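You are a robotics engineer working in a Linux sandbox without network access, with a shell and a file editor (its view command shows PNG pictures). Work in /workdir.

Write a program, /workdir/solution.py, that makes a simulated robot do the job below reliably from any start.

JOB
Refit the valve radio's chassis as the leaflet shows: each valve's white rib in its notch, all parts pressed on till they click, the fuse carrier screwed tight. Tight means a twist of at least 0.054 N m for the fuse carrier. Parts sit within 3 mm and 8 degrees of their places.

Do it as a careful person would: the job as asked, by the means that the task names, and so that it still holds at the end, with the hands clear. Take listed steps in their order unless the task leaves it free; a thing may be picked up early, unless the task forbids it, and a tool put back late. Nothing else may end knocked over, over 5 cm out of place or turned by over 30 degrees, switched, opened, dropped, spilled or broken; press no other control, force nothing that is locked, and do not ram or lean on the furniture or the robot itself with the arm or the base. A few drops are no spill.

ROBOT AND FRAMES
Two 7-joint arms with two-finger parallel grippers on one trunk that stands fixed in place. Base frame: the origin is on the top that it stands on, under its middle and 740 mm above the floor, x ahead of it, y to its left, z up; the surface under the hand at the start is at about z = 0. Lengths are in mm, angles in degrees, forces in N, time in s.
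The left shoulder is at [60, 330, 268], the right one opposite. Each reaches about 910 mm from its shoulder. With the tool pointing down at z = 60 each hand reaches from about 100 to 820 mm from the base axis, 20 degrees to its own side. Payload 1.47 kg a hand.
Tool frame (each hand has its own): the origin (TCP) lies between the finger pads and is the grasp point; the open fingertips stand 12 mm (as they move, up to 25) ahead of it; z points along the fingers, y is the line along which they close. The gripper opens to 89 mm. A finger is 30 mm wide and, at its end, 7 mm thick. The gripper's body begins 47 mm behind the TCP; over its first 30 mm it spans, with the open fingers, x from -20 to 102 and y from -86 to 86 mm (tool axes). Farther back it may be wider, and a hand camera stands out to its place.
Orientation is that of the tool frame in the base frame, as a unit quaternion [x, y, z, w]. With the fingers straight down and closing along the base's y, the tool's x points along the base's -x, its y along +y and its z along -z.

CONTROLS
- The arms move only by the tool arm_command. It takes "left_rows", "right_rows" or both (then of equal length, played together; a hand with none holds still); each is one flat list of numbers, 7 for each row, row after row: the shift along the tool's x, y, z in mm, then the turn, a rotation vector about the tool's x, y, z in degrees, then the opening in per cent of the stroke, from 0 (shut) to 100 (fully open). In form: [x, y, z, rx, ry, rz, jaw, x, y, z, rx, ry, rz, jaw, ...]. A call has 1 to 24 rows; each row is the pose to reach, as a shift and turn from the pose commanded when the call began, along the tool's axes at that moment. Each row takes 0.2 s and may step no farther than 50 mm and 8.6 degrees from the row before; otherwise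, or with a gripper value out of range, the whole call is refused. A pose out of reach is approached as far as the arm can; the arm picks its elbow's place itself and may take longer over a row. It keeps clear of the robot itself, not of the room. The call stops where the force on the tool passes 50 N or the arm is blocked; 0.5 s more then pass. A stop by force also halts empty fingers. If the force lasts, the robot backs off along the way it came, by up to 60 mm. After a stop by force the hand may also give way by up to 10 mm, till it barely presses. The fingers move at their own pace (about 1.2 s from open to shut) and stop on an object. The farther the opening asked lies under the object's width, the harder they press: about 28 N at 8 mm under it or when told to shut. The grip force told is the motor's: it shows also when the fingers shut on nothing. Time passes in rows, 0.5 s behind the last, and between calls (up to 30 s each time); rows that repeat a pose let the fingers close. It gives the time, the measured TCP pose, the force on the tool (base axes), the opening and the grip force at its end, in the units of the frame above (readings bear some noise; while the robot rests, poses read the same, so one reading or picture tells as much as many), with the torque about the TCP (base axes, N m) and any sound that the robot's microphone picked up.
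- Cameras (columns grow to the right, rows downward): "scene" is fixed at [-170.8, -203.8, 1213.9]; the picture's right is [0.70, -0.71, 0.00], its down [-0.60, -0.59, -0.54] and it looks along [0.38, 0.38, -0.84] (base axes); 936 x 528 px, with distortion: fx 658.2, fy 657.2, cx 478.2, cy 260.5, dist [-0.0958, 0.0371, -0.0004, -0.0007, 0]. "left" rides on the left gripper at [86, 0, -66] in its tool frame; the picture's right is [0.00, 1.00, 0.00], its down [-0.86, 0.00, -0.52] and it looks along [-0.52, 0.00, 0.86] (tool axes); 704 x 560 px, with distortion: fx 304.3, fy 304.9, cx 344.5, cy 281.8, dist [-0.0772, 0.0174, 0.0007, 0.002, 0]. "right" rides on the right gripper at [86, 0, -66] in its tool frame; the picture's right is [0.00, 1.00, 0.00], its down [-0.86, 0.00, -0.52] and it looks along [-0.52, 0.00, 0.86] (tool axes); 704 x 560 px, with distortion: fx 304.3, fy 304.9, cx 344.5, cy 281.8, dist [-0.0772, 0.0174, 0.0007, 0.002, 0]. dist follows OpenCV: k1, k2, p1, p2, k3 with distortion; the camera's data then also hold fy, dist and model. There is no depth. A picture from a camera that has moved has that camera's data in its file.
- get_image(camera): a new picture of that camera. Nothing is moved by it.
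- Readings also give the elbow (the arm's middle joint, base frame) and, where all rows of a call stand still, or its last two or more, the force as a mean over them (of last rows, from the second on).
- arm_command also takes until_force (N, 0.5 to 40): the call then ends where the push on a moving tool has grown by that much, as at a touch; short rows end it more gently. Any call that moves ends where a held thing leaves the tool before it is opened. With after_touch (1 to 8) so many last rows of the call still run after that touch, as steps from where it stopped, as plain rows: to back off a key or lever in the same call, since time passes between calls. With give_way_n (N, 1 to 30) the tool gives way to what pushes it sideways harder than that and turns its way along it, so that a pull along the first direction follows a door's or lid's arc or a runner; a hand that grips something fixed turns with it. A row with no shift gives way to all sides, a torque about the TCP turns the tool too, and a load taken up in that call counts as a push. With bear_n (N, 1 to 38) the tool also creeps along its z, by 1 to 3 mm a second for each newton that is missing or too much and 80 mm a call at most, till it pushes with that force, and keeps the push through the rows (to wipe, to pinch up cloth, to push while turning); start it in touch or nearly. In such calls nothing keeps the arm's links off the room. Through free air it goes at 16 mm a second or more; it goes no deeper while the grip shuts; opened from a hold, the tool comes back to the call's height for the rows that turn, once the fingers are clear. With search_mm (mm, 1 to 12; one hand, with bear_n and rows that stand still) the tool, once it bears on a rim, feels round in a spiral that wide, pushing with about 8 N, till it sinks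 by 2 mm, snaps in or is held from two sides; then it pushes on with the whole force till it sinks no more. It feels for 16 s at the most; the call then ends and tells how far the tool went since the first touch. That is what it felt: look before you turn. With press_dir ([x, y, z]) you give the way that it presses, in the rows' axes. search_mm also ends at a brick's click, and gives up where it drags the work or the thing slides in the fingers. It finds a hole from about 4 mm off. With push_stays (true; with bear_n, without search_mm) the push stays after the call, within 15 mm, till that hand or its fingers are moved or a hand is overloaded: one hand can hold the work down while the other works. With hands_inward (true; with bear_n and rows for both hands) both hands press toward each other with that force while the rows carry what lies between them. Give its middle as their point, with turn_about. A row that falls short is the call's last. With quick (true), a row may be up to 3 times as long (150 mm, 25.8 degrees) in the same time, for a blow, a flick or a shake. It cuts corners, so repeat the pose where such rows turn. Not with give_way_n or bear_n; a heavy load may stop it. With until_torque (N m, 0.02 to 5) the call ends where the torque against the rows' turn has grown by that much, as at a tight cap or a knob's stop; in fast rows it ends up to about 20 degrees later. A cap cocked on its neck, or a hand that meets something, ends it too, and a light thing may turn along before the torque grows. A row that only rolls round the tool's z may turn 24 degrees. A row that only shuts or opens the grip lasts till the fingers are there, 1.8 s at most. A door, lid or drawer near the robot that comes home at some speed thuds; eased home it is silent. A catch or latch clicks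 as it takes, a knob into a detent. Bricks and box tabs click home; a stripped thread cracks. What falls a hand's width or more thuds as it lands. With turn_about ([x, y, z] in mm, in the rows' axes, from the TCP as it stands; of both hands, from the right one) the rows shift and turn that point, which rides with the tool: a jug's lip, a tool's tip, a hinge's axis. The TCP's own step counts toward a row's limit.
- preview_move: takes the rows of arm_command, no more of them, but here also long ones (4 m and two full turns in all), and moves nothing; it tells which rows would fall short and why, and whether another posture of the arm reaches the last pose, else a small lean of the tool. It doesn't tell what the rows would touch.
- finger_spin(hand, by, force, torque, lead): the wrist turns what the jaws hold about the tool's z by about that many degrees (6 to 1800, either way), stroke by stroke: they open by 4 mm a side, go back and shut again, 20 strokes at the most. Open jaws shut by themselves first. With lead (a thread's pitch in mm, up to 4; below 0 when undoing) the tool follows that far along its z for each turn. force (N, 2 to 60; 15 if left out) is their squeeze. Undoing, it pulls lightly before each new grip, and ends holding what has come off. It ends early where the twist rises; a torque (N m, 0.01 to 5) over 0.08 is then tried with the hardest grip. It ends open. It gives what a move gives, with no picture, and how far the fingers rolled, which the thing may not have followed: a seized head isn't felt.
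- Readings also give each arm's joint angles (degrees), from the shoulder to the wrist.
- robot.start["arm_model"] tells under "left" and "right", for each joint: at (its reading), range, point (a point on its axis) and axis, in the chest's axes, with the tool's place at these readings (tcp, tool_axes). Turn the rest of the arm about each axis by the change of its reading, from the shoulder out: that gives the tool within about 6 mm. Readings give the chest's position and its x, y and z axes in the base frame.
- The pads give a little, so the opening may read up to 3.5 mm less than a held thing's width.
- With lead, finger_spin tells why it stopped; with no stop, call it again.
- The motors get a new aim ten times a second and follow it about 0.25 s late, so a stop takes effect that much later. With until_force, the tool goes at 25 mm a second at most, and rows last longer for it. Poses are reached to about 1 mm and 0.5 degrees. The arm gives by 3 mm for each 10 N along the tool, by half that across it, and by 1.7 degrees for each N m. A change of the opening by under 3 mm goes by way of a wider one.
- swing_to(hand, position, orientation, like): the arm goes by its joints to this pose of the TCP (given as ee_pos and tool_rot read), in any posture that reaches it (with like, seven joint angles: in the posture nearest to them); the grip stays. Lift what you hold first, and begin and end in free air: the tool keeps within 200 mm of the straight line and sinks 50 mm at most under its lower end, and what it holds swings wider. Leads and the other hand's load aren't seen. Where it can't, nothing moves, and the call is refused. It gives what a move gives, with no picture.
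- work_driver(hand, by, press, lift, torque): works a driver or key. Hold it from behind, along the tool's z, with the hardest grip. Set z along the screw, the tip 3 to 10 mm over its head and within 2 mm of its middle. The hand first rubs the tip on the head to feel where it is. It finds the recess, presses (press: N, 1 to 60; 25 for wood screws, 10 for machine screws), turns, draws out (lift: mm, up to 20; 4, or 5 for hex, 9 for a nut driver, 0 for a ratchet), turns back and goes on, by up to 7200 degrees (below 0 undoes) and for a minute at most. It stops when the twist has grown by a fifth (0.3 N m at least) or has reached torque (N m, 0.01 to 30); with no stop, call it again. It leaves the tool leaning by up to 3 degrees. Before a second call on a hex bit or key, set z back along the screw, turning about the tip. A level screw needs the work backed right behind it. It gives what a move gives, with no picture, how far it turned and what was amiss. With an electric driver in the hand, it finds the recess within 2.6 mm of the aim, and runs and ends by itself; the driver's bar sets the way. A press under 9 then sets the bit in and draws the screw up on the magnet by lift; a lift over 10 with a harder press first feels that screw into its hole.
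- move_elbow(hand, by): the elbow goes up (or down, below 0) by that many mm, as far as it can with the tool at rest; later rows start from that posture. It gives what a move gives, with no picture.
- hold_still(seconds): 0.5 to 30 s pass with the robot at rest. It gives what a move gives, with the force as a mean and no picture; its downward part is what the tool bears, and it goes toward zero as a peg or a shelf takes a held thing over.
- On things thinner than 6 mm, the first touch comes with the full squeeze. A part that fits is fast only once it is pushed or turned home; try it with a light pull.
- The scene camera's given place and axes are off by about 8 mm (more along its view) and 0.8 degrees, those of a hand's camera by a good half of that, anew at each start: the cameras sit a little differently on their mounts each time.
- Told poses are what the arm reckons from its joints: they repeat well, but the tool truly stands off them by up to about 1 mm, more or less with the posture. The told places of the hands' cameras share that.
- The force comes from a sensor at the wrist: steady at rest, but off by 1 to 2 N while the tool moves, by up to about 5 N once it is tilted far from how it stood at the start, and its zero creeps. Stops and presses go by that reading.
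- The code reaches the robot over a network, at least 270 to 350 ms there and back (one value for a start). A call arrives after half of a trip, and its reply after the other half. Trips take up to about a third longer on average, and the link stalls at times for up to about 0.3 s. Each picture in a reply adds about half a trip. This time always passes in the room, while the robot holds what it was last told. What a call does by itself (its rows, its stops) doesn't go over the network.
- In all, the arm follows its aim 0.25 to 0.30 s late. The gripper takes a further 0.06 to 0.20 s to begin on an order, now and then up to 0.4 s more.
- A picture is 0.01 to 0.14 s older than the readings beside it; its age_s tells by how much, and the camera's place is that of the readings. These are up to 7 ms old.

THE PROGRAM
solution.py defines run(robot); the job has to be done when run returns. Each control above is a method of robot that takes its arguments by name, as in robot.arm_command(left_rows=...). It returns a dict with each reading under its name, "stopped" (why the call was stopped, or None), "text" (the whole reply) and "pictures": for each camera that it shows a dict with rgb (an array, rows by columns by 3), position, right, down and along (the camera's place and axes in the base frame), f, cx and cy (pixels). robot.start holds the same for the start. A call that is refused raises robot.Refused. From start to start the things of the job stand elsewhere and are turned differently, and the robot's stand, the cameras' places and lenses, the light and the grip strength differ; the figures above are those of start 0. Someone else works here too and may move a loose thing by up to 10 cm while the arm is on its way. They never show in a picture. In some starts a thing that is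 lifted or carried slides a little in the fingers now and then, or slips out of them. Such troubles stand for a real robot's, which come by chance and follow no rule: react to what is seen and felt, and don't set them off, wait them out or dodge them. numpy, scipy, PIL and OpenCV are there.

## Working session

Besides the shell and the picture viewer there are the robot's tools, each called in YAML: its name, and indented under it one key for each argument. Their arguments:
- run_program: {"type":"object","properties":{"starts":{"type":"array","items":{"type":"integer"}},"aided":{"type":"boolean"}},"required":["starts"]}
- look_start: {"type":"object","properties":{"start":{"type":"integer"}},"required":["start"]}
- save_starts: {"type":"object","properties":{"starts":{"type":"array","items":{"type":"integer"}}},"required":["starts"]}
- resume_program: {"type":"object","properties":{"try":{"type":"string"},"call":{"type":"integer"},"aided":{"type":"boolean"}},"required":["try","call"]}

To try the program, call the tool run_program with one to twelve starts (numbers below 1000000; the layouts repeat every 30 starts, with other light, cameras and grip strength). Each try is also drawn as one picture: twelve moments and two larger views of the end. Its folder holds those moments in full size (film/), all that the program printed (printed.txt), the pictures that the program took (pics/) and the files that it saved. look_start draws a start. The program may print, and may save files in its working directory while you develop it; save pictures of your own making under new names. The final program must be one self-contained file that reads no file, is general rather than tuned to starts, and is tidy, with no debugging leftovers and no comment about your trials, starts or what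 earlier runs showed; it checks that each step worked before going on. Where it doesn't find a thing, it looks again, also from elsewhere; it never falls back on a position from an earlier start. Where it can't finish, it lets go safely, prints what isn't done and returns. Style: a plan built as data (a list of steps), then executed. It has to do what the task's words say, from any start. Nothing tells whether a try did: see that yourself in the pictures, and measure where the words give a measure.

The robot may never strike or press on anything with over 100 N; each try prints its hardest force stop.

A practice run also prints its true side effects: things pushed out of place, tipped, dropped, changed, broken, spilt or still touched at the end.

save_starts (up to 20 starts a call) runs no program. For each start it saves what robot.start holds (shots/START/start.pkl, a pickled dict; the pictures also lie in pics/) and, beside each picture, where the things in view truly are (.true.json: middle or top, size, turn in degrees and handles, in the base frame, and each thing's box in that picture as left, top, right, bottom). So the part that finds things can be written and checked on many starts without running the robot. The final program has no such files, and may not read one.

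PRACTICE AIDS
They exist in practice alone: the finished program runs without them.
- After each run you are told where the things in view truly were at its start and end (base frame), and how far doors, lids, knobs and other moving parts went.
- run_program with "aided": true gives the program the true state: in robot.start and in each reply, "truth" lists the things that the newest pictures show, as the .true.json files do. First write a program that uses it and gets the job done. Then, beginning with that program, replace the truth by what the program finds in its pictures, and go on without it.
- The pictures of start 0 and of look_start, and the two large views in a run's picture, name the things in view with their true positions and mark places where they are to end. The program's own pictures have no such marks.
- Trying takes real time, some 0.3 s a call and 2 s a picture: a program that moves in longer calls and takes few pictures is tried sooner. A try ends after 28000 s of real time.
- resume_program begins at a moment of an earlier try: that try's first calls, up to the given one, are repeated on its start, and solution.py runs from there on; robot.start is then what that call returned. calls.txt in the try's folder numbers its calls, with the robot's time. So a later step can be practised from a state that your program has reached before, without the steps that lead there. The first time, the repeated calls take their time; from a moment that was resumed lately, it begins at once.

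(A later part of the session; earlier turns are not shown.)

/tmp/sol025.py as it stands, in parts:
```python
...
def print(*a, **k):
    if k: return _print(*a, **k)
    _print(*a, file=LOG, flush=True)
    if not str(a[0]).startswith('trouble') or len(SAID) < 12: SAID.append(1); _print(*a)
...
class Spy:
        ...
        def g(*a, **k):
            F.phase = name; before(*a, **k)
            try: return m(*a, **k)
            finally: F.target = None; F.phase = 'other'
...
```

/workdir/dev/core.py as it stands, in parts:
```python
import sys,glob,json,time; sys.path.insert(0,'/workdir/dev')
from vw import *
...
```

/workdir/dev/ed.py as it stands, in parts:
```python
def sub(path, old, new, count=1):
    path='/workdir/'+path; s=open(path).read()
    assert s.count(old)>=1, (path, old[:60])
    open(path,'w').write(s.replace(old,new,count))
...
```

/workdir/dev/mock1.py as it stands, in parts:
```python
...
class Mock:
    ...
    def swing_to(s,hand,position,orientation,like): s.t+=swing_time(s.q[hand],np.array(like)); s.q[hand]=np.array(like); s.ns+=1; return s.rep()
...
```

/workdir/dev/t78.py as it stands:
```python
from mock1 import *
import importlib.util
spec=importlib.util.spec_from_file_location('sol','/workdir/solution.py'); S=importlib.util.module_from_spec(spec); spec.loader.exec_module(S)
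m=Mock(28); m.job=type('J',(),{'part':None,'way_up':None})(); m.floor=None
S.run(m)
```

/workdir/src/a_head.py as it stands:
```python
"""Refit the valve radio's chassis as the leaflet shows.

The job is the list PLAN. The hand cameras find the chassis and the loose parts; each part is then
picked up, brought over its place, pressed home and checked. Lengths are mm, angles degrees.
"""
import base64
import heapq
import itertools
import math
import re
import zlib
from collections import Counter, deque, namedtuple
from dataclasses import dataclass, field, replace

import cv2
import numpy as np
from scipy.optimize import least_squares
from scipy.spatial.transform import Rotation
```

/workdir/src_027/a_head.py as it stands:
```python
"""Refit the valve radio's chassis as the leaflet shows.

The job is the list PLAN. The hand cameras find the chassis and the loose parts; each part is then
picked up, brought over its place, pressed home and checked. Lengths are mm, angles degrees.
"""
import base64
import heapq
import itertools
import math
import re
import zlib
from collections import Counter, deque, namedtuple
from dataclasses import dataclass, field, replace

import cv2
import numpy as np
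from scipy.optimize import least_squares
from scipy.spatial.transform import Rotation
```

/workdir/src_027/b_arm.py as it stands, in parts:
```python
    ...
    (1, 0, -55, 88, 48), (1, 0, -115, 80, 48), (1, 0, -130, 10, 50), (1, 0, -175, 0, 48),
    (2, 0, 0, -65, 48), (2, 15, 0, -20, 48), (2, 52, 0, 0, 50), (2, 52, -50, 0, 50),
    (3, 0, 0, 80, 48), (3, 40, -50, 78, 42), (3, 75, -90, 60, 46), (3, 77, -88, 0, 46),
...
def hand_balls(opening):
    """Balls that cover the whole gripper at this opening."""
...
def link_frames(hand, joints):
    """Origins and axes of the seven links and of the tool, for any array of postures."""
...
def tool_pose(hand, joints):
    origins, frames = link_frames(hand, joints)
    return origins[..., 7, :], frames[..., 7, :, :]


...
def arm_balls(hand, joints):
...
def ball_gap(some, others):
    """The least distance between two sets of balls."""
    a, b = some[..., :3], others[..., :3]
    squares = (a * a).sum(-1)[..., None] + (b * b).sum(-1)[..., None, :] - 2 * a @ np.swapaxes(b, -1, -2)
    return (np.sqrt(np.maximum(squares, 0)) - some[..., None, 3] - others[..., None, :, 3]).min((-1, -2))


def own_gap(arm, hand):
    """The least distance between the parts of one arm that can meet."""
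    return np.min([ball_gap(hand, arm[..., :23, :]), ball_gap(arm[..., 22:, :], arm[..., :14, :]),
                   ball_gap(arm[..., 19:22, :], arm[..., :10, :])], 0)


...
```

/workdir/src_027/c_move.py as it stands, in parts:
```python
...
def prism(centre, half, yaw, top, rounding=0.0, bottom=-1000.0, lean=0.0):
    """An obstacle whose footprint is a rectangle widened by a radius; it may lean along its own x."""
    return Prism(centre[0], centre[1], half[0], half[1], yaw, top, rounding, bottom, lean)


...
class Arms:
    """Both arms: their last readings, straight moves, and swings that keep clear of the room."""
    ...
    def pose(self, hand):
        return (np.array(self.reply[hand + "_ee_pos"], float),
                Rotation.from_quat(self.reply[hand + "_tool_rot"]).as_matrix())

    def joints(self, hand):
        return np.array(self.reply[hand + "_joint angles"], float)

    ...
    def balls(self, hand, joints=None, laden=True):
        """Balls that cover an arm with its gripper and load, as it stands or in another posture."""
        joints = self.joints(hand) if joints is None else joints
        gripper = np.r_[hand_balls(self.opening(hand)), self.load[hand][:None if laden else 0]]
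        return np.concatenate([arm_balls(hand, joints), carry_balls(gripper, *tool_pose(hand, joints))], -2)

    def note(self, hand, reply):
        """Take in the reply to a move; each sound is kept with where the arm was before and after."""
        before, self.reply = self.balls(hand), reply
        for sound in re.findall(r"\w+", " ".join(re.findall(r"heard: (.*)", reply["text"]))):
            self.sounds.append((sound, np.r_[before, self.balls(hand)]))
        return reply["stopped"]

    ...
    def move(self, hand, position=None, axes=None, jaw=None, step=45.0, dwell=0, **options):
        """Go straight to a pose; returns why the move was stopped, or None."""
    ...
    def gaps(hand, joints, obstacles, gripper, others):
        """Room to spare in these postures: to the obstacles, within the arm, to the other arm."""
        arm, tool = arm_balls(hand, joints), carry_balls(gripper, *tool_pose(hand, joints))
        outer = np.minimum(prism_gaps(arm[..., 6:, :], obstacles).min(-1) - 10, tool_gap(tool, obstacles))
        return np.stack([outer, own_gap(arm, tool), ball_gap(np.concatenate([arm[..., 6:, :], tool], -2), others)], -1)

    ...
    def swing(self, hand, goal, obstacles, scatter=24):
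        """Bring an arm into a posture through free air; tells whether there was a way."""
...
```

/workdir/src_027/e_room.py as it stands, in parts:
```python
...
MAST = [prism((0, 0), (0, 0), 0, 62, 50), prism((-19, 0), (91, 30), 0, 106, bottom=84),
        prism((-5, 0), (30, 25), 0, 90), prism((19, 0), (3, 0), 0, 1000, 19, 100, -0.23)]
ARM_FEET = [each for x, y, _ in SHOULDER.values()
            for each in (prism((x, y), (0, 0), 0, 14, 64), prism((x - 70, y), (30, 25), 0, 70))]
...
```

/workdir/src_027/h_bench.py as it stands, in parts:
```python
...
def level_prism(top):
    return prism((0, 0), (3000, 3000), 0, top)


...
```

View /workdir/pics/t.png

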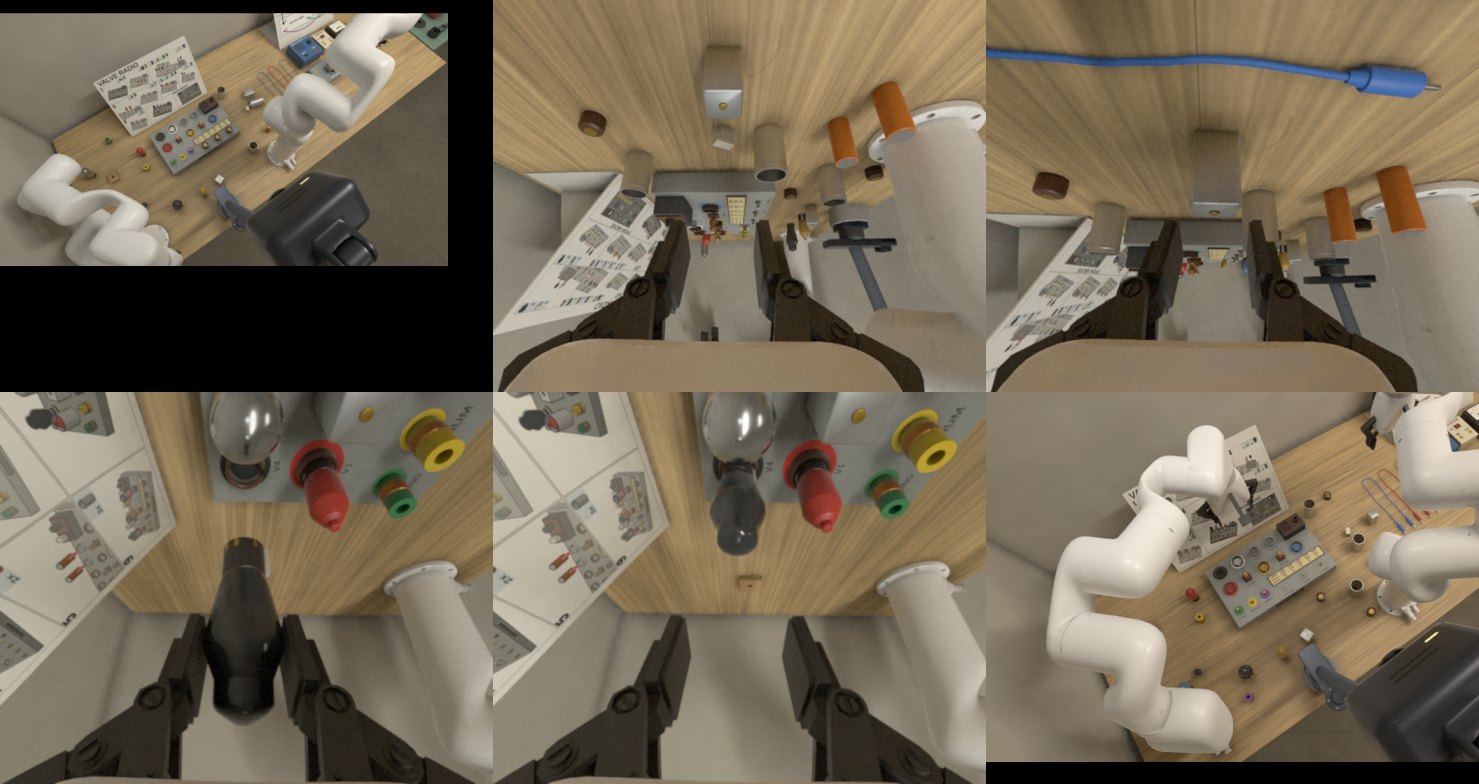

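```bash
cd /workdir; cat > dev/x_wall.py <<'EOF'

np.set_printoptions(precision=2, suppress=True, linewidth=200, floatmode='fixed')
def run(robot):
    A = Arms(robot); h = 'left'
    def sw(q, h='left'):
        p, R = tool_pose(h, q)
        r = robot.swing_to(hand=h, position=p.tolist(), like=list(map(float, q)), orientation=Rotation.from_matrix(R).as_quat().tolist())
        A.note(h, r); A.aim[h] = A.pose(h); return r
    walls = [prism((1731, 0), (1000, 3000), 0, 3000), prism((0, 1549), (3000, 1000), 0, 3000), level_prism(110)] + MAST + ARM_FEET
    print(A.swing('right', np.array([-60, -20, 0, 110, 0, 90, 0.]), walls))
    for q1, q3 in PROBES:
        q = np.array([q1, -5., q3, 125, 0, 80, 0]); q0 = q.copy()
        try:
            if not A.swing(h, q, walls): print(q, 'no way'); continue
            for q2 in np.arange(-5, -90, -.25):
                q[1] = q2; y = arm_balls(h, q) @ (0, 1, 0, 1); last = (arm_balls(h, A.joints(h)) @ (0, 1, 0, 1))[11:16].max()
                if y[11:16].max() - last < (12 if last < 475 else 3.5): continue
                r = sw(q)
                if 'leant' in r['text'] or r['stopped'] or y.max() > 556:
                    y2 = arm_balls(h, A.joints(h)) @ (0, 1, 0, 1); O, F = link_frames(h, A.joints(h))
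                    print(A.joints(h).round(1).tolist(), 'now %.1f ball %d' % (y2.max(), y2.argmax()), 'n', F[2][1] * (1, -1, 1), 'h %.1f' % (549.7 - O[2][1]), [l[9:] for l in r['text'].split('\n') if 'leant' in l], A.gaps(h, q, walls[2:], hand_balls(88), A.balls('right')).round()); break
            sw(q0)
        except (robot.Refused, Trouble) as e: print(q, 'refused', str(e)[:100])
PROBES = [(60, 0), (60, 30), (60, 50), (60, 70), (40, 70), (40, 95), (40, 120), (25, 110), (25, 140), (10, 130), (60, -60), (60,-90)]
EOF
mk() { cat src/a_head.py src/b_arm.py src/c_move.py src/e_room.py > solution.py; printf "\n\ndef level_prism(top):\n    return prism((0, 0), (3000, 3000), 0, top)\n" >> solution.py; cat dev/x_wall.py >> solution.py; }; mk; cd dev; OMP_NUM_THREADS=1 timeout 500 python3 t78.py; python3 - <<'EOF'
from mock1 import *
for q in ([152.9,-82.2,-10.3,161.9,3.6,89.3,1.8],[129,-44.4,-15.1,160.7,-17.7,92.9,-10.1],[125.5,-54.3,-38.1,134.5,3,89.9,-4.1]):
    O,F=link_frames('left',np.array(q)); print(F[2][1]*(1,-1,1),549.7-O[2][1])
EOF
```

```text
True
[60.0, -42.8, 0.0, 125.0, 0.0, 80.0, 0.0] now 556.9 ball 16 n [-0.64 -0.50  0.59] h 47.5 [] [ 96.00 152.00 239.00]
[60.0, -53.0, 30.0, 125.0, 0.0, 80.0, 0.0] now 557.6 ball 16 n [-0.70 -0.17  0.69] h 17.0 [] [ 14.00 146.00 159.00]
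[60.0, -53.2, 50.0, 125.0, 0.0, 80.0, 0.0] now 556.7 ball 13 n [-0.72  0.08  0.69] h 16.4 [] [-18.00 131.00 196.00]
[60.0, -53.0, 70.0, 125.0, 0.0, 80.0, 0.0] now 557.1 ball 13 n [-0.65  0.32  0.69] h 17.0 [] [ 32.00 120.00 289.00]
[ 60.00  -5.00 -60.00 125.00   0.00  80.00   0.00] no way
[ 60.00  -5.00 -90.00 125.00   0.00  80.00   0.00] no way
[-0.22  0.86  0.45] 87.46027100774472
[-0.7   0.46  0.54] 60.38402193837959
[-0.73  0.16  0.66] 25.988968176863864
```

```bash
cd /workdir; sed -i 's/^PROBES = .*/PROBES = [(60, 20), (60, 75), (60, 90), (60, 105), (60, 120), (45, 120), (45, 135), (35, 140), (35, 155), (80, 100)]/; s/q = np.array(\[q1, -5., q3, 125, 0, 80, 0\])/q = np.array([q1, -15., q3, 135, 0, 70, 0])/; s/np.arange(-5, -90, -.25)/np.arange(-15, -100, -.25)/' dev/x_wall.py
mk() { cat src/a_head.py src/b_arm.py src/c_move.py src/e_room.py > solution.py; printf "\n\ndef level_prism(top):\n    return prism((0, 0), (3000, 3000), 0, top)\n" >> solution.py; cat dev/x_wall.py >> solution.py; }; mk; cd dev; OMP_NUM_THREADS=1 timeout 500 python3 t78.py
```

```text
True
[60.0, -50.0, 20.0, 135.0, 0.0, 70.0, 0.0] now 558.3 ball 16 n [-0.69 -0.28  0.66] h 25.3 [] [ 73.00 140.00 156.00]
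[ 60.00 -15.00  75.00 135.00   0.00  70.00   0.00] no way
[ 60.00 -15.00  90.00 135.00   0.00  70.00   0.00] no way
[ 60.00 -15.00 105.00 135.00   0.00  70.00   0.00] no way
[ 60.00 -15.00 120.00 135.00   0.00  70.00   0.00] no way
[ 45.00 -15.00 120.00 135.00   0.00  70.00   0.00] no way
[ 45.00 -15.00 135.00 135.00   0.00  70.00   0.00] no way
[ 35.00 -15.00 140.00 135.00   0.00  70.00   0.00] no way
[ 35.00 -15.00 155.00 135.00   0.00  70.00   0.00] no way
[ 80.00 -15.00 100.00 135.00   0.00  70.00   0.00] no way
```

```bash
cd /workdir; python3 - <<'EOF'
s=open('dev/x_wall.py').read()
s=s.replace("    for q1, q3 in PROBES:","    print(A.swing(h, np.array([65, -28, 0, 165, 0, 75, 0.]), walls))\n    for q1 in range(65, 136, 10):\n        q = np.array([q1, -30, 0, 168, 0, 70, 0.]); sw(q); print(A.gaps(h, q, walls, hand_balls(88), A.balls('right')).round(), end='')\n    for q1, q3 in PROBES:")
s=s.replace("q = np.array([q1, -15., q3, 135, 0, 70, 0])","q = np.array([q1, -30., q3, 160, 0, 70, 0])").replace("np.arange(-15, -100, -.25)","np.arange(-30, -100, -.25)")
s=s.replace("if not A.swing(h, q, walls): print(q, 'no way'); continue","print(A.gaps(h, q, walls, hand_balls(88), A.balls('right')).round(), end=' '); sw(q)")
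s=s.replace("            sw(q0)","            else: print(q, 'none')\n            sw(q0)").replace("(12 if last < 475 else 3.5)","(12 if last < 470 else 3.5)")
s=s[:s.index('PROBES = [')]+"PROBES = [(135, 0), (135, 15), (135, 30), (145, 0), (145, -20), (145, 20), (153, -10), (153, 10), (160, 0), (145, -40)]\n"
open('dev/x_wall.py','w').write(s)
EOF
mk() { cat src/a_head.py src/b_arm.py src/c_move.py src/e_room.py > solution.py; printf "\n\ndef level_prism(top):\n    return prism((0, 0), (3000, 3000), 0, top)\n" >> solution.py; cat dev/x_wall.py >> solution.py; }; mk; cd dev; OMP_NUM_THREADS=1 timeout 500 python3 t78.py
```

```text
True
True
[-35.00  76.00 262.00][-35.00  76.00 242.00][-35.00  76.00 234.00][-35.00  76.00 241.00][-35.00  76.00 262.00][-35.00  76.00 293.00][-35.00  76.00 328.00][-35.00  76.00 350.00][  3.00 112.00 331.00] [135.0, -67.5, 0.0, 160.0, 0.0, 70.0, 0.0] now 557.3 ball 14 n [-0.27  0.71  0.65] h 28.3 [] [ 89.00 112.00 348.00]
[ -5.00  93.00 381.00] [135.0, -62.5, 15.0, 160.0, 0.0, 70.0, 0.0] now 556.9 ball 14 n [-0.13  0.77  0.63] h 35.9 [] [ 96.00  93.00 383.00]
[-15.00  74.00 442.00] [135.0, -57.8, 30.0, 160.0, 0.0, 70.0, 0.0] now 556.6 ball 14 n [0.03 0.80 0.60] h 44.5 [] [ 83.00  74.00 422.00]
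[  3.00 112.00 359.00] [145.00 -99.75   0.00 160.00   0.00  70.00   0.00] none
[ -8.00 121.00 293.00] [145.00 -99.75 -20.00 160.00   0.00  70.00   0.00] none
[ -8.00  87.00 437.00] [145.0, -82.2, 20.0, 160.0, 0.0, 70.0, 0.0] now 557.3 ball 14 n [0.21 0.80 0.57] h 53.2 [] [ 96.00  87.00 423.00]
[ -2.00 121.00 349.00] [153.00 -99.75 -10.00 160.00   0.00  70.00   0.00] none
[ -2.00 100.00 424.00] [153.00 -99.75  10.00 160.00   0.00  70.00   0.00] none
[  3.00 112.00 408.00] [160.00 -99.75   0.00 160.00   0.00  70.00   0.00] none
[-24.00 117.00 225.00] [145.00 -99.75 -40.00 160.00   0.00  70.00   0.00] none
```

```bash
cd /workdir; sed -i 's/\[q1, -30, 0, 168, 0, 70, 0.\]/[q1, -36, 0, 162, 0, 80, 0.]/; s/\[65, -28, 0, 165, 0, 75, 0.\]/[55, -30, 0, 150, 0, 75, 0.]/; s/\[q1, -30., q3, 160, 0, 70, 0\]/[q1, -38., q3, 155, 0, 70, 0]/; s/np.arange(-30, -100/np.arange(-38, -100/' dev/x_wall.py
mk() { cat src/a_head.py src/b_arm.py src/c_move.py src/e_room.py > solution.py; printf "\n\ndef level_prism(top):\n    return prism((0, 0), (3000, 3000), 0, top)\n" >> solution.py; cat dev/x_wall.py >> solution.py; }; mk; cd dev; OMP_NUM_THREADS=1 timeout 500 python3 t78.py | cut -c1-250
```

```text
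True
True
[ 10.00  85.00 254.00][ 15.00  85.00 232.00][ 13.00  85.00 224.00][ 13.00  85.00 231.00][ 13.00  85.00 253.00][ 11.00  85.00 275.00][ 15.00  85.00 307.00][ 15.00  85.00 340.00][ 51.00 123.00 328.00] [135.0, -67.2, 0.0, 155.0, 0.0, 70.0, 0.0] now 556.
[ 47.00 105.00 385.00] [135.0, -62.2, 15.0, 155.0, 0.0, 70.0, 0.0] now 556.3 ball 14 n [-0.14  0.77  0.63] h 36.3 [] [ 96.00 105.00 376.00]
[ 38.00  86.00 447.00] [135.0, -58.2, 30.0, 155.0, 0.0, 70.0, 0.0] now 557.8 ball 14 n [0.03 0.80 0.60] h 43.5 [] [ 96.00  86.00 424.00]
[ 55.00 123.00 354.00] [145.00 -99.75   0.00 155.00   0.00  70.00   0.00] none
[ 11.00 144.00 273.00] [145.00 -99.75 -20.00 155.00   0.00  70.00   0.00] none
[ 51.00  99.00 441.00] [145.0, -83.0, 20.0, 155.0, 0.0, 70.0, 0.0] now 558.0 ball 14 n [0.21 0.79 0.57] h 52.9 [] [ 96.00  99.00 434.00]
[ 58.00 135.00 337.00] [153.00 -99.75 -10.00 155.00   0.00  70.00   0.00] none
[ 58.00 111.00 423.00] [153.00 -99.75  10.00 155.00   0.00  70.00   0.00] none
[ 62.00 123.00 401.00] [160.00 -99.75   0.00 155.00   0.00  70.00   0.00] none
[ -1.00 144.00 206.00] [145.00 -99.75 -40.00 155.00   0.00  70.00   0.00] none
```

```bash
cd /workdir; sed -i 's/, (145, -40)\]/]/' solution.py; tail -1 solution.py
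```

```text
PROBES = [(135, 0), (135, 15), (135, 30), (145, 0), (145, -20), (145, 20), (153, -10), (153, 10), (160, 0)]
```

run_program:
  starts: [298]
  aided: true

```text
start 298: the program ran to its end; ended at 101 s after 66 calls; force stops 0; side effects: none; picture: runs/030_start298/film.png
truly, at the start (base frame, mm): radio chassis middle [347.0, -52.0, 48.0], turned -89.0 degrees; red valve middle [412.0, 189.0, 38.0], turned 139.0 degrees; screening can middle [460.0, -273.0, 32.0], turned -98.0 degrees; gold valve middle [109.0, 55.0, 38.0], turned 25.0 degrees; screening can middle [147.0, -231.0, 32.0], turned -177.0 degrees; blue valve middle [178.0, 335.0, 38.0], turned 87.0 degrees; screening can middle [267.0, -329.0, 32.0], turned -27.0 degrees; square filter can middle [111.0, -29.0, 26.0], turned 111.0 degrees; square filter can middle [320.0, -429.0, 26.0], turned -92.0 degrees; black valve middle [117.0, 169.0, 48.0], turned -70.0 degrees; orange capacitor middle [155.0, -401.0, 29.0], turned -5.0 degrees; orange capacitor middle [183.0, -350.0, 29.0], turned -88.0 degrees; fuse carrier middle [202.0, 286.0, 14.0], turned 156.0 degrees; white voltage link middle [325.0, -334.0, 12.0], turned -119.0 degrees; green wave coil middle [554.0, 293.0, 18.0], turned 42.0 degrees; yellow wave coil middle [338.0, 204.0, 18.0], turned 23.0 degrees
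truly, at the end (base frame, mm): radio chassis middle [347.0, -52.0, 48.0], turned -89.0 degrees; red valve middle [412.0, 189.0, 38.0], turned 139.0 degrees; screening can middle [460.0, -273.0, 32.0], turned -98.0 degrees; gold valve middle [109.0, 55.0, 38.0], turned 25.0 degrees; screening can middle [147.0, -231.0, 32.0], turned -177.0 degrees; blue valve middle [178.0, 335.0, 38.0], turned 87.0 degrees; screening can middle [267.0, -329.0, 32.0], turned -27.0 degrees; square filter can middle [111.0, -29.0, 26.0], turned 111.0 degrees; square filter can middle [320.0, -429.0, 26.0], turned -92.0 degrees; black valve middle [117.0, 169.0, 48.0], turned -70.0 degrees; silver valve middle [450.0, 424.0, 46.0], turned 111.0 degrees; orange capacitor middle [155.0, -401.0, 29.0], turned -5.0 degrees; orange capacitor middle [183.0, -350.0, 29.0], turned -88.0 degrees; fuse carrier middle [202.0, 286.0, 14.0], turned 156.0 degrees; white voltage link middle [325.0, -334.0, 12.0], turned -119.0 degrees; green wave coil middle [554.0, 293.0, 18.0], turned 42.0 degrees
True
True
[ 10.00  85.00 253.00][ 15.00  85.00 231.00][ 13.00  85.00 223.00][ 13.00  85.00 230.00][ 13.00  85.00 251.00][ 11.00  85.00 276.00][ 15.00  85.00 308.00][ 15.00  85.00 341.00][ 51.00 123.00 329.00] [134.5, -48.5, 0.2, 155.0, 0.4, 69.7, -0.6] now 516.8 ball 13 n [-0.47  0.70  0.53] h 63.2 ['upper arm leant on something, up to 34 N'] [ 70.00 123.00 339.00]
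[ 47.00 105.00 385.00] [136.3, -44.9, 13.6, 154.8, -0.9, 70.0, 1.1] now 507.0 ball 14 n [-0.31  0.82  0.49] h 76.8 ['upper arm leant on something, up to 59 N'] [ 96.00 105.00 386.00]
[ 38.00  86.00 446.00] [133.6, -42.3, 31.0, 155.0, 1.0, 70.0, -1.1] now 517.4 ball 14 n [-0.10  0.87  0.49] h 76.9 ['upper arm leant on something, up to 45 N'] [ 57.00  86.00 442.00]
[ 55.00 123.00 354.00] [144.0, -57.4, 0.6, 155.1, 0.9, 69.8, -0.7] now 509.1 ball 14 n [-0.31  0.81  0.50] h 74.6 ['upper arm leant on something, up to 25 N'] [ 96.00 123.00 372.00]
[ 11.00 144.00 274.00] [144.5, -66.6, -19.8, 154.9, 0.4, 69.9, -0.6] now 516.1 ball 13 n [-0.49  0.69  0.53] h 63.5 ['upper arm leant on something, up to 23 N'] [ 41.00 144.00 302.00]
[ 51.00  99.00 442.00] [145.9, -51.9, 19.3, 154.9, -0.5, 69.9, 0.7] now 506.5 ball 14 n [-0.05  0.90  0.44] h 90.4 ['upper arm leant on something, up to 32 N'] [ 96.00  99.00 436.00]
[ 58.00 135.00 338.00] [149.3, -82.4, -8.9, 155.2, 3.4, 70.0, -3.4] now 517.9 ball 14 n [-0.20  0.84  0.51] h 71.4 ['upper arm leant on something, up to 27 N'] [ 96.00 135.00 365.00]
[ 58.00 111.00 424.00] [153.8, -70.7, 9.4, 155.0, -0.2, 69.8, 0.4] now 502.2 ball 14 n [0.00 0.91 0.42] h 97.6 ['upper arm leant on something, up to 50 N'] [ 96.00 111.00 423.00]
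[ 62.00 123.00 402.00] [144.7, -57.0, 3.7, 159.4, -32.5, 31.4, 40.7] now 508.4 ball 14 n [-0.26  0.83  0.48] h 77.7 ['upper arm leant on something, up to 40 N'] [ 96.00 123.00 416.00]
```

```bash
cd /workdir; cat > dev/x_wall2.py <<'EOF'

np.set_printoptions(precision=2, suppress=True, linewidth=200, floatmode='fixed')
def run(robot):
    A = Arms(robot); h = 'left'
    def sw(q, h='left'):
        p, R = tool_pose(h, q)
        r = robot.swing_to(hand=h, position=p.tolist(), like=list(map(float, q)), orientation=Rotation.from_matrix(R).as_quat().tolist())
        A.note(h, r); A.aim[h] = A.pose(h); return r
    walls = [prism((1731, 0), (1000, 3000), 0, 3000), prism((0, 1549), (3000, 1000), 0, 3000), level_prism(110), prism((620, -18), (110, 215), 0, 280)] + MAST + ARM_FEET
    print(A.swing('right', np.array([-60, -20, 0, 110, 0, 90, 0.]), walls))
    A.move(h, jaw=0)
    for q3, q4, q5, q6 in PROBES:
        Q = np.array([[-20, -5., q3, q4, q5, q6, q7] for q7 in range(-150, 151, 30)])
        q = Q[(A.balls(h, Q)[:, 30:] @ (0, 1, 0, 1)).max(-1).argmin()].copy()
        for q1 in np.arange(40, -90, -1.):
            q[0] = q1
            if (A.balls(h, q) @ (0, 1, 0, 1))[20:].max() > 470: break
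        q0 = q.copy()
        try:
            for k in np.linspace(A.joints(h), q, 5)[1:]: sw(k); g = A.gaps(h, k, walls, hand_balls(0), A.balls('right')); g.min() < 15 and print('tight', g)
            for q1 in np.arange(q[0], -100, -.2):
                q[0] = q1; y = A.balls(h, q) @ (0, 1, 0, 1); last = (A.balls(h) @ (0, 1, 0, 1))[20:].max()
                if y[20:].max() - last < (10 if last < 485 else 4): continue
                r = sw(q)
                if 'leant' in r['text'] or r['stopped'] or y.max() > 556:
                    y2 = A.balls(h) @ (0, 1, 0, 1); O, F = link_frames(h, A.joints(h))
                    print(A.joints(h).round(1).tolist(), 'asked %.1f now %.1f ball %d' % (y.max(), y2.max(), y2.argmax()), 'n5', F[4][1] * (1, -1, 1), 'h5 %.1f' % (549.7 - O[4][1]), [l[9:] for l in r['text'].split('\n') if 'leant' in l], (r['stopped'] or '')[20:70]); break
            sw(q0)
        except (robot.Refused, Trouble) as e: print(q, 'refused', str(e)[:100])
PROBES = [(0, 100, 0, 90), (0, 100, 25, 90), (0, 100, -25, 90), (0, 100, 60, 70), (0, 100, 120, 70), (0, 100, 165, 60), (0, 100, 60, 70), (0, 100, -60, 70), (0, 100, -120, 70), (0, 100, -165, 60)]
EOF
mk() { cat src/a_head.py src/b_arm.py src/c_move.py src/e_room.py > solution.py; printf "\n\ndef level_prism(top):\n    return prism((0, 0), (3000, 3000), 0, top)\n" >> solution.py; cat dev/x_wall2.py >> solution.py; }; mk; cd dev; OMP_NUM_THREADS=1 timeout 500 python3 t78.py | cut -c1-250
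```

```text
True
tight [-20.52 145.60 332.73]
tight [ -2.29 141.88 410.25]
[-21.4, -5.0, 0.0, 100.0, 0.0, 90.0, -30.0] asked 559.9 now 559.9 ball 24 n5 [0.03 0.93 0.36] h5 83.0 [] 
[-21.8, -5.0, 0.0, 100.0, 25.0, 90.0, -150.0] asked 556.7 now 556.7 ball 24 n5 [0.42 0.83 0.37] h5 80.5 [] 
[-14.4, -5.0, 0.0, 100.0, -25.0, 90.0, -150.0] asked 559.7 now 559.7 ball 53 n5 [-0.39  0.89  0.25] h5 126.5 [] 
[-18.8, -5.0, 0.0, 100.0, 60.0, 70.0, -150.0] asked 556.2 now 556.2 ball 27 n5 [0.83 0.45 0.32] h5 98.9 [] 
[-19.0, -5.0, 0.0, 100.0, 120.0, 70.0, 150.0] asked 556.2 now 556.2 ball 27 n5 [ 0.80 -0.50  0.32] h5 97.7 [] 
[-22.6, -5.0, 0.0, 100.0, 165.0, 60.0, 60.0] asked 559.3 now 559.3 ball 44 n5 [ 0.21 -0.90  0.38] h5 75.7 [] 
[-18.8, -5.0, 0.0, 100.0, 60.0, 70.0, -150.0] asked 556.2 now 556.2 ball 27 n5 [0.83 0.45 0.32] h5 98.9 [] 
[-3.0, -5.0, 0.0, 100.0, -60.0, 70.0, 0.0] asked 560.8 now 560.8 ball 70 n5 [-0.86  0.50  0.05] h5 200.1 [] 
[-2.4, -5.0, 0.0, 100.0, -120.0, 70.0, 0.0] asked 556.3 now 556.3 ball 53 n5 [-0.87 -0.50  0.04] h5 204.0 [] 
[-16.2, -5.0, 0.0, 100.0, -165.0, 60.0, 150.0] asked 560.4 now 560.4 ball 85 n5 [-0.27 -0.92  0.28] h5 115.2 [] 
```

```bash
cd /workdir; sed -i 's/            for k in np.linspace(A.joints(h), q, 5)\[1:\]:/            for k in [] if A.swing(h, q, walls) else np.linspace(A.joints(h), q, 5)[1:]:/; s/, (0, 100, 60, 70), (0, 100, -60, 70), (0, 100, -120, 70), (0, 100, -165, 60)\]/, (0, 100, 165, 100), (0, 100, 145, 80)]/' dev/x_wall2.py
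mk() { cat src/a_head.py src/b_arm.py src/c_move.py src/e_room.py > solution.py; printf "\n\ndef level_prism(top):\n    return prism((0, 0), (3000, 3000), 0, top)\n" >> solution.py; cat dev/x_wall2.py >> solution.py; }; mk; cd dev; OMP_NUM_THREADS=1 timeout 500 python3 t78.py | cut -c1-250
```

```text
True
[-21.4, -5.0, 0.0, 100.0, 0.0, 90.0, -30.0] asked 559.9 now 559.9 ball 24 n5 [0.03 0.93 0.36] h5 83.0 [] 
[-21.8, -5.0, 0.0, 100.0, 25.0, 90.0, -150.0] asked 556.7 now 556.7 ball 24 n5 [0.42 0.83 0.37] h5 80.5 [] 
[-14.4, -5.0, 0.0, 100.0, -25.0, 90.0, -150.0] asked 559.7 now 559.7 ball 53 n5 [-0.39  0.89  0.25] h5 126.5 [] 
[-18.8, -5.0, 0.0, 100.0, 60.0, 70.0, -150.0] asked 556.2 now 556.2 ball 27 n5 [0.83 0.45 0.32] h5 98.9 [] 
[-19.0, -5.0, 0.0, 100.0, 120.0, 70.0, 150.0] asked 556.2 now 556.2 ball 27 n5 [ 0.80 -0.50  0.32] h5 97.7 [] 
[-22.6, -5.0, 0.0, 100.0, 165.0, 60.0, 60.0] asked 559.3 now 559.3 ball 44 n5 [ 0.21 -0.90  0.38] h5 75.7 [] 
[-23.8, -5.0, 0.0, 100.0, 165.0, 100.0, 60.0] asked 559.4 now 559.4 ball 27 n5 [ 0.20 -0.89  0.40] h5 68.5 [] 
[-21.8, -5.0, 0.0, 100.0, 145.0, 80.0, 150.0] asked 558.4 now 558.4 ball 27 n5 [ 0.51 -0.78  0.37] h5 80.5 [] 
```

run_program:
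  starts: [298]
  aided: true

```text
start 298: the program ran to its end; ended at 218 s after 165 calls; force stops 0; side effects: none; picture: runs/031_start298/film.png
truly, at the start (base frame, mm): radio chassis middle [347.0, -52.0, 48.0], turned -89.0 degrees; red valve middle [412.0, 189.0, 38.0], turned 139.0 degrees; screening can middle [460.0, -273.0, 32.0], turned -98.0 degrees; gold valve middle [109.0, 55.0, 38.0], turned 25.0 degrees; screening can middle [147.0, -231.0, 32.0], turned -177.0 degrees; blue valve middle [178.0, 335.0, 38.0], turned 87.0 degrees; screening can middle [267.0, -329.0, 32.0], turned -27.0 degrees; square filter can middle [111.0, -29.0, 26.0], turned 111.0 degrees; square filter can middle [320.0, -429.0, 26.0], turned -92.0 degrees; black valve middle [117.0, 169.0, 48.0], turned -70.0 degrees; orange capacitor middle [155.0, -401.0, 29.0], turned -5.0 degrees; orange capacitor middle [183.0, -350.0, 29.0], turned -88.0 degrees; fuse carrier middle [202.0, 286.0, 14.0], turned 156.0 degrees; white voltage link middle [325.0, -334.0, 12.0], turned -119.0 degrees; green wave coil middle [554.0, 293.0, 18.0], turned 42.0 degrees; yellow wave coil middle [338.0, 204.0, 18.0], turned 23.0 degrees
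truly, at the end (base frame, mm): radio chassis middle [347.0, -52.0, 48.0], turned -89.0 degrees; red valve middle [412.0, 189.0, 38.0], turned 139.0 degrees; screening can middle [460.0, -273.0, 32.0], turned -98.0 degrees; gold valve middle [109.0, 55.0, 38.0], turned 25.0 degrees; screening can middle [147.0, -231.0, 32.0], turned -177.0 degrees; blue valve middle [178.0, 335.0, 38.0], turned 87.0 degrees; screening can middle [267.0, -329.0, 32.0], turned -27.0 degrees; square filter can middle [111.0, -29.0, 26.0], turned 111.0 degrees; square filter can middle [320.0, -429.0, 26.0], turned -92.0 degrees; black valve middle [117.0, 169.0, 48.0], turned -70.0 degrees; silver valve middle [450.0, 424.0, 46.0], turned 111.0 degrees; orange capacitor middle [155.0, -401.0, 29.0], turned -5.0 degrees; orange capacitor middle [183.0, -350.0, 29.0], turned -88.0 degrees; fuse carrier middle [202.0, 286.0, 14.0], turned 156.0 degrees; white voltage link middle [325.0, -334.0, 12.0], turned -119.0 degrees; green wave coil middle [554.0, 293.0, 18.0], turned 42.0 degrees
True
[-19.5, -4.8, -1.3, 99.8, 0.0, 90.1, -30.0] asked 556.5 now 557.4 ball 24 n5 [0.03 0.93 0.35] h5 85.7 [] 
[-13.1, -5.1, -8.0, 100.1, 24.3, 89.7, -149.6] asked 560.1 now 556.4 ball 24 n5 [0.42 0.83 0.36] h5 81.1 ['forearm leant on something, up to 21 N'] 
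[-10.1, -5.1, -2.7, 100.1, -25.1, 90.0, -149.7] asked 556.9 now 549.3 ball 53 n5 [-0.39  0.89  0.22] h5 135.5 [] 
[-8.3, -4.9, -10.3, 99.7, 58.9, 69.6, -149.6] asked 559.0 now 559.9 ball 27 n5 [0.83 0.45 0.32] h5 95.2 [] 
[-15.9, -5.1, -3.0, 100.0, 119.9, 69.7, 150.0] asked 557.6 now 556.9 ball 27 n5 [ 0.80 -0.50  0.32] h5 97.1 [] 
[-17.1, -5.0, -4.1, 100.0, 165.4, 59.9, 59.7] asked 556.0 now 550.9 ball 44 n5 [ 0.20 -0.91  0.36] h5 82.3 [] 
[-16.0, -4.9, -6.9, 99.8, 164.4, 99.9, 59.6] asked 556.5 now 556.1 ball 27 n5 [ 0.21 -0.90  0.39] h5 70.5 [] 
[-11.9, -5.0, -9.3, 99.9, 144.4, 79.6, 149.6] asked 558.4 now 558.5 ball 27 n5 [ 0.51 -0.78  0.36] h5 79.8 []
```

```bash
cd /workdir; python3 - <<'EOF'
import sys; sys.path.insert(0,'/workdir/dev')
from ed import *
sub('src/b_arm.py',"(2, 0, 0, -65, 48), (2, 15, 0, -20, 48), (2, 52, 0, 0, 50), (2, 52, -50, 0, 50),","(2, 0, 0, -65, 48), (2, 15, 0, -20, 48), (2, 52, 52, 0, 50), (2, 52, 0, 0, 50), (2, 52, -50, 0, 50),")
sub('src/b_arm.py',"""ball_gap(hand, arm[..., :23, :]), ball_gap(arm[..., 22:, :], arm[..., :14, :]),
                   ball_gap(arm[..., 19:22, :], arm[..., :10, :])""","""ball_gap(hand, arm[..., :24, :]), ball_gap(arm[..., 23:, :], arm[..., :14, :]),
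                   ball_gap(arm[..., 20:23, :], arm[..., :10, :])""")
EOF
grep -n "\[\.\.\., *[0-9]*:[0-9]*, :\]\|balls(.*)\[:[0-9]*\]\|\[:8\]" src/[a-x]*.py; dev/build.sh; cd dev; head -12 core.py; (OMP_NUM_THREADS=1 timeout 560 python3 mock1.py 28 20 22 > /tmp/m1.txt 2>&1 &  OMP_NUM_THREADS=1 timeout 560 python3 mock1.py 29 3 6 9 > /tmp/m2.txt 2>&1; wait); cat /tmp/m1.txt /tmp/m2.txt | cut -c1-300
```

```text
src/b_arm.py:140:    return np.min([ball_gap(hand, arm[..., :24, :]), ball_gap(arm[..., 23:, :], arm[..., :14, :]),
src/b_arm.py:141:                   ball_gap(arm[..., 20:23, :], arm[..., :10, :])], 0)
src/b_arm.py:188:            rates = np.concatenate([np.cross(hinges, origins[..., 7:, :] - origins[..., :7, :]), 200 * hinges], -1)
src/c_move.py:121:        outer = np.minimum(prism_gaps(arm[..., 6:, :], obstacles).min(-1) - 10, tool_gap(tool, obstacles))
src/c_move.py:122:        return np.stack([outer, own_gap(arm, tool), ball_gap(np.concatenate([arm[..., 6:, :], tool], -2), others)], -1)
src/h_bench.py:143:        balls = np.concatenate([own, *(self.arms.balls(hand)[:8] for hand in HANDS)])
src/i_plan.py:107:        spare = self.arms.gaps(hand, joints, self.bench.airspace(), hand_balls(FULL_OPENING), self.arms.balls(OTHER[hand])[:8])
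src/k_job.py:30:            self.arms.load[self.hand] = np.r_[load.balls(), load.balls()[:1] - np.r_[15 * load.axes[:, 2], 0]]
167903 solution.py
import sys,glob,json,time; sys.path.insert(0,'/workdir/dev')
from vw import *
for f in sorted(glob.glob('/workdir/src/[a-y]_*.py')): exec(compile(open(f).read(),f,'exec'))
np.set_printoptions(precision=2,suppress=True,linewidth=170)
LAY={int(k):v for k,v in json.load(open('/workdir/dev/layouts.json')).items()}
def screens(p): return np.concatenate([np.r_[arm_balls(h,p['joints'][h]),carry_balls(hand_balls(p['opening'][h]),*tool_pose(h,p['joints'][h]))] for h in HANDS])
def mkview(p): return View(p['hand'],p,screens(p))
28 20 cpu 24 sim 747 swings 111 r r r30 l30 l l l15 <fuse> l l15 r30 r30 r15 r r30[-15] r15[30] r[-0] l[-0] l30[90] l15 r30 r
20 20 cpu 11 sim 706 swings 102 r15 r r l l15 l l r30 r r r r15 l[30] l[-0] l[-0] l[-0] l[-0] r r r
22 20 cpu 14 sim 677 swings 90 r r r l l l l r15 r r r r30 l[-0] l[-0] l30[150] l[-0] l[-0] r30 r15 r15
29 20 cpu 12 sim 672 swings 80 l l15 r r l30 l l l l15 r15 r r l[-0] l[-0] l[-0] l[-0] l[-0] l r r
3 20 cpu 14 sim 702 swings 80 r l15 r l15 l l15 l30 <fuse> l l l l l l l15[-0] l30[-30] l[-0] l[-0] l[-0] l l15 r
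6 20 cpu 16 sim 680 swings 78 r r r15 l15 l15 l l l15 l l r30 r15 r[-0] r[-0] l[-0] l[-0] l30[-0] l l l
9 20 cpu 10 sim 653 swings 72 l l l l l l l l l15 r r r l[-0] l[-0] l[-0] l15[-0] l[-0] r15 r15 r
```

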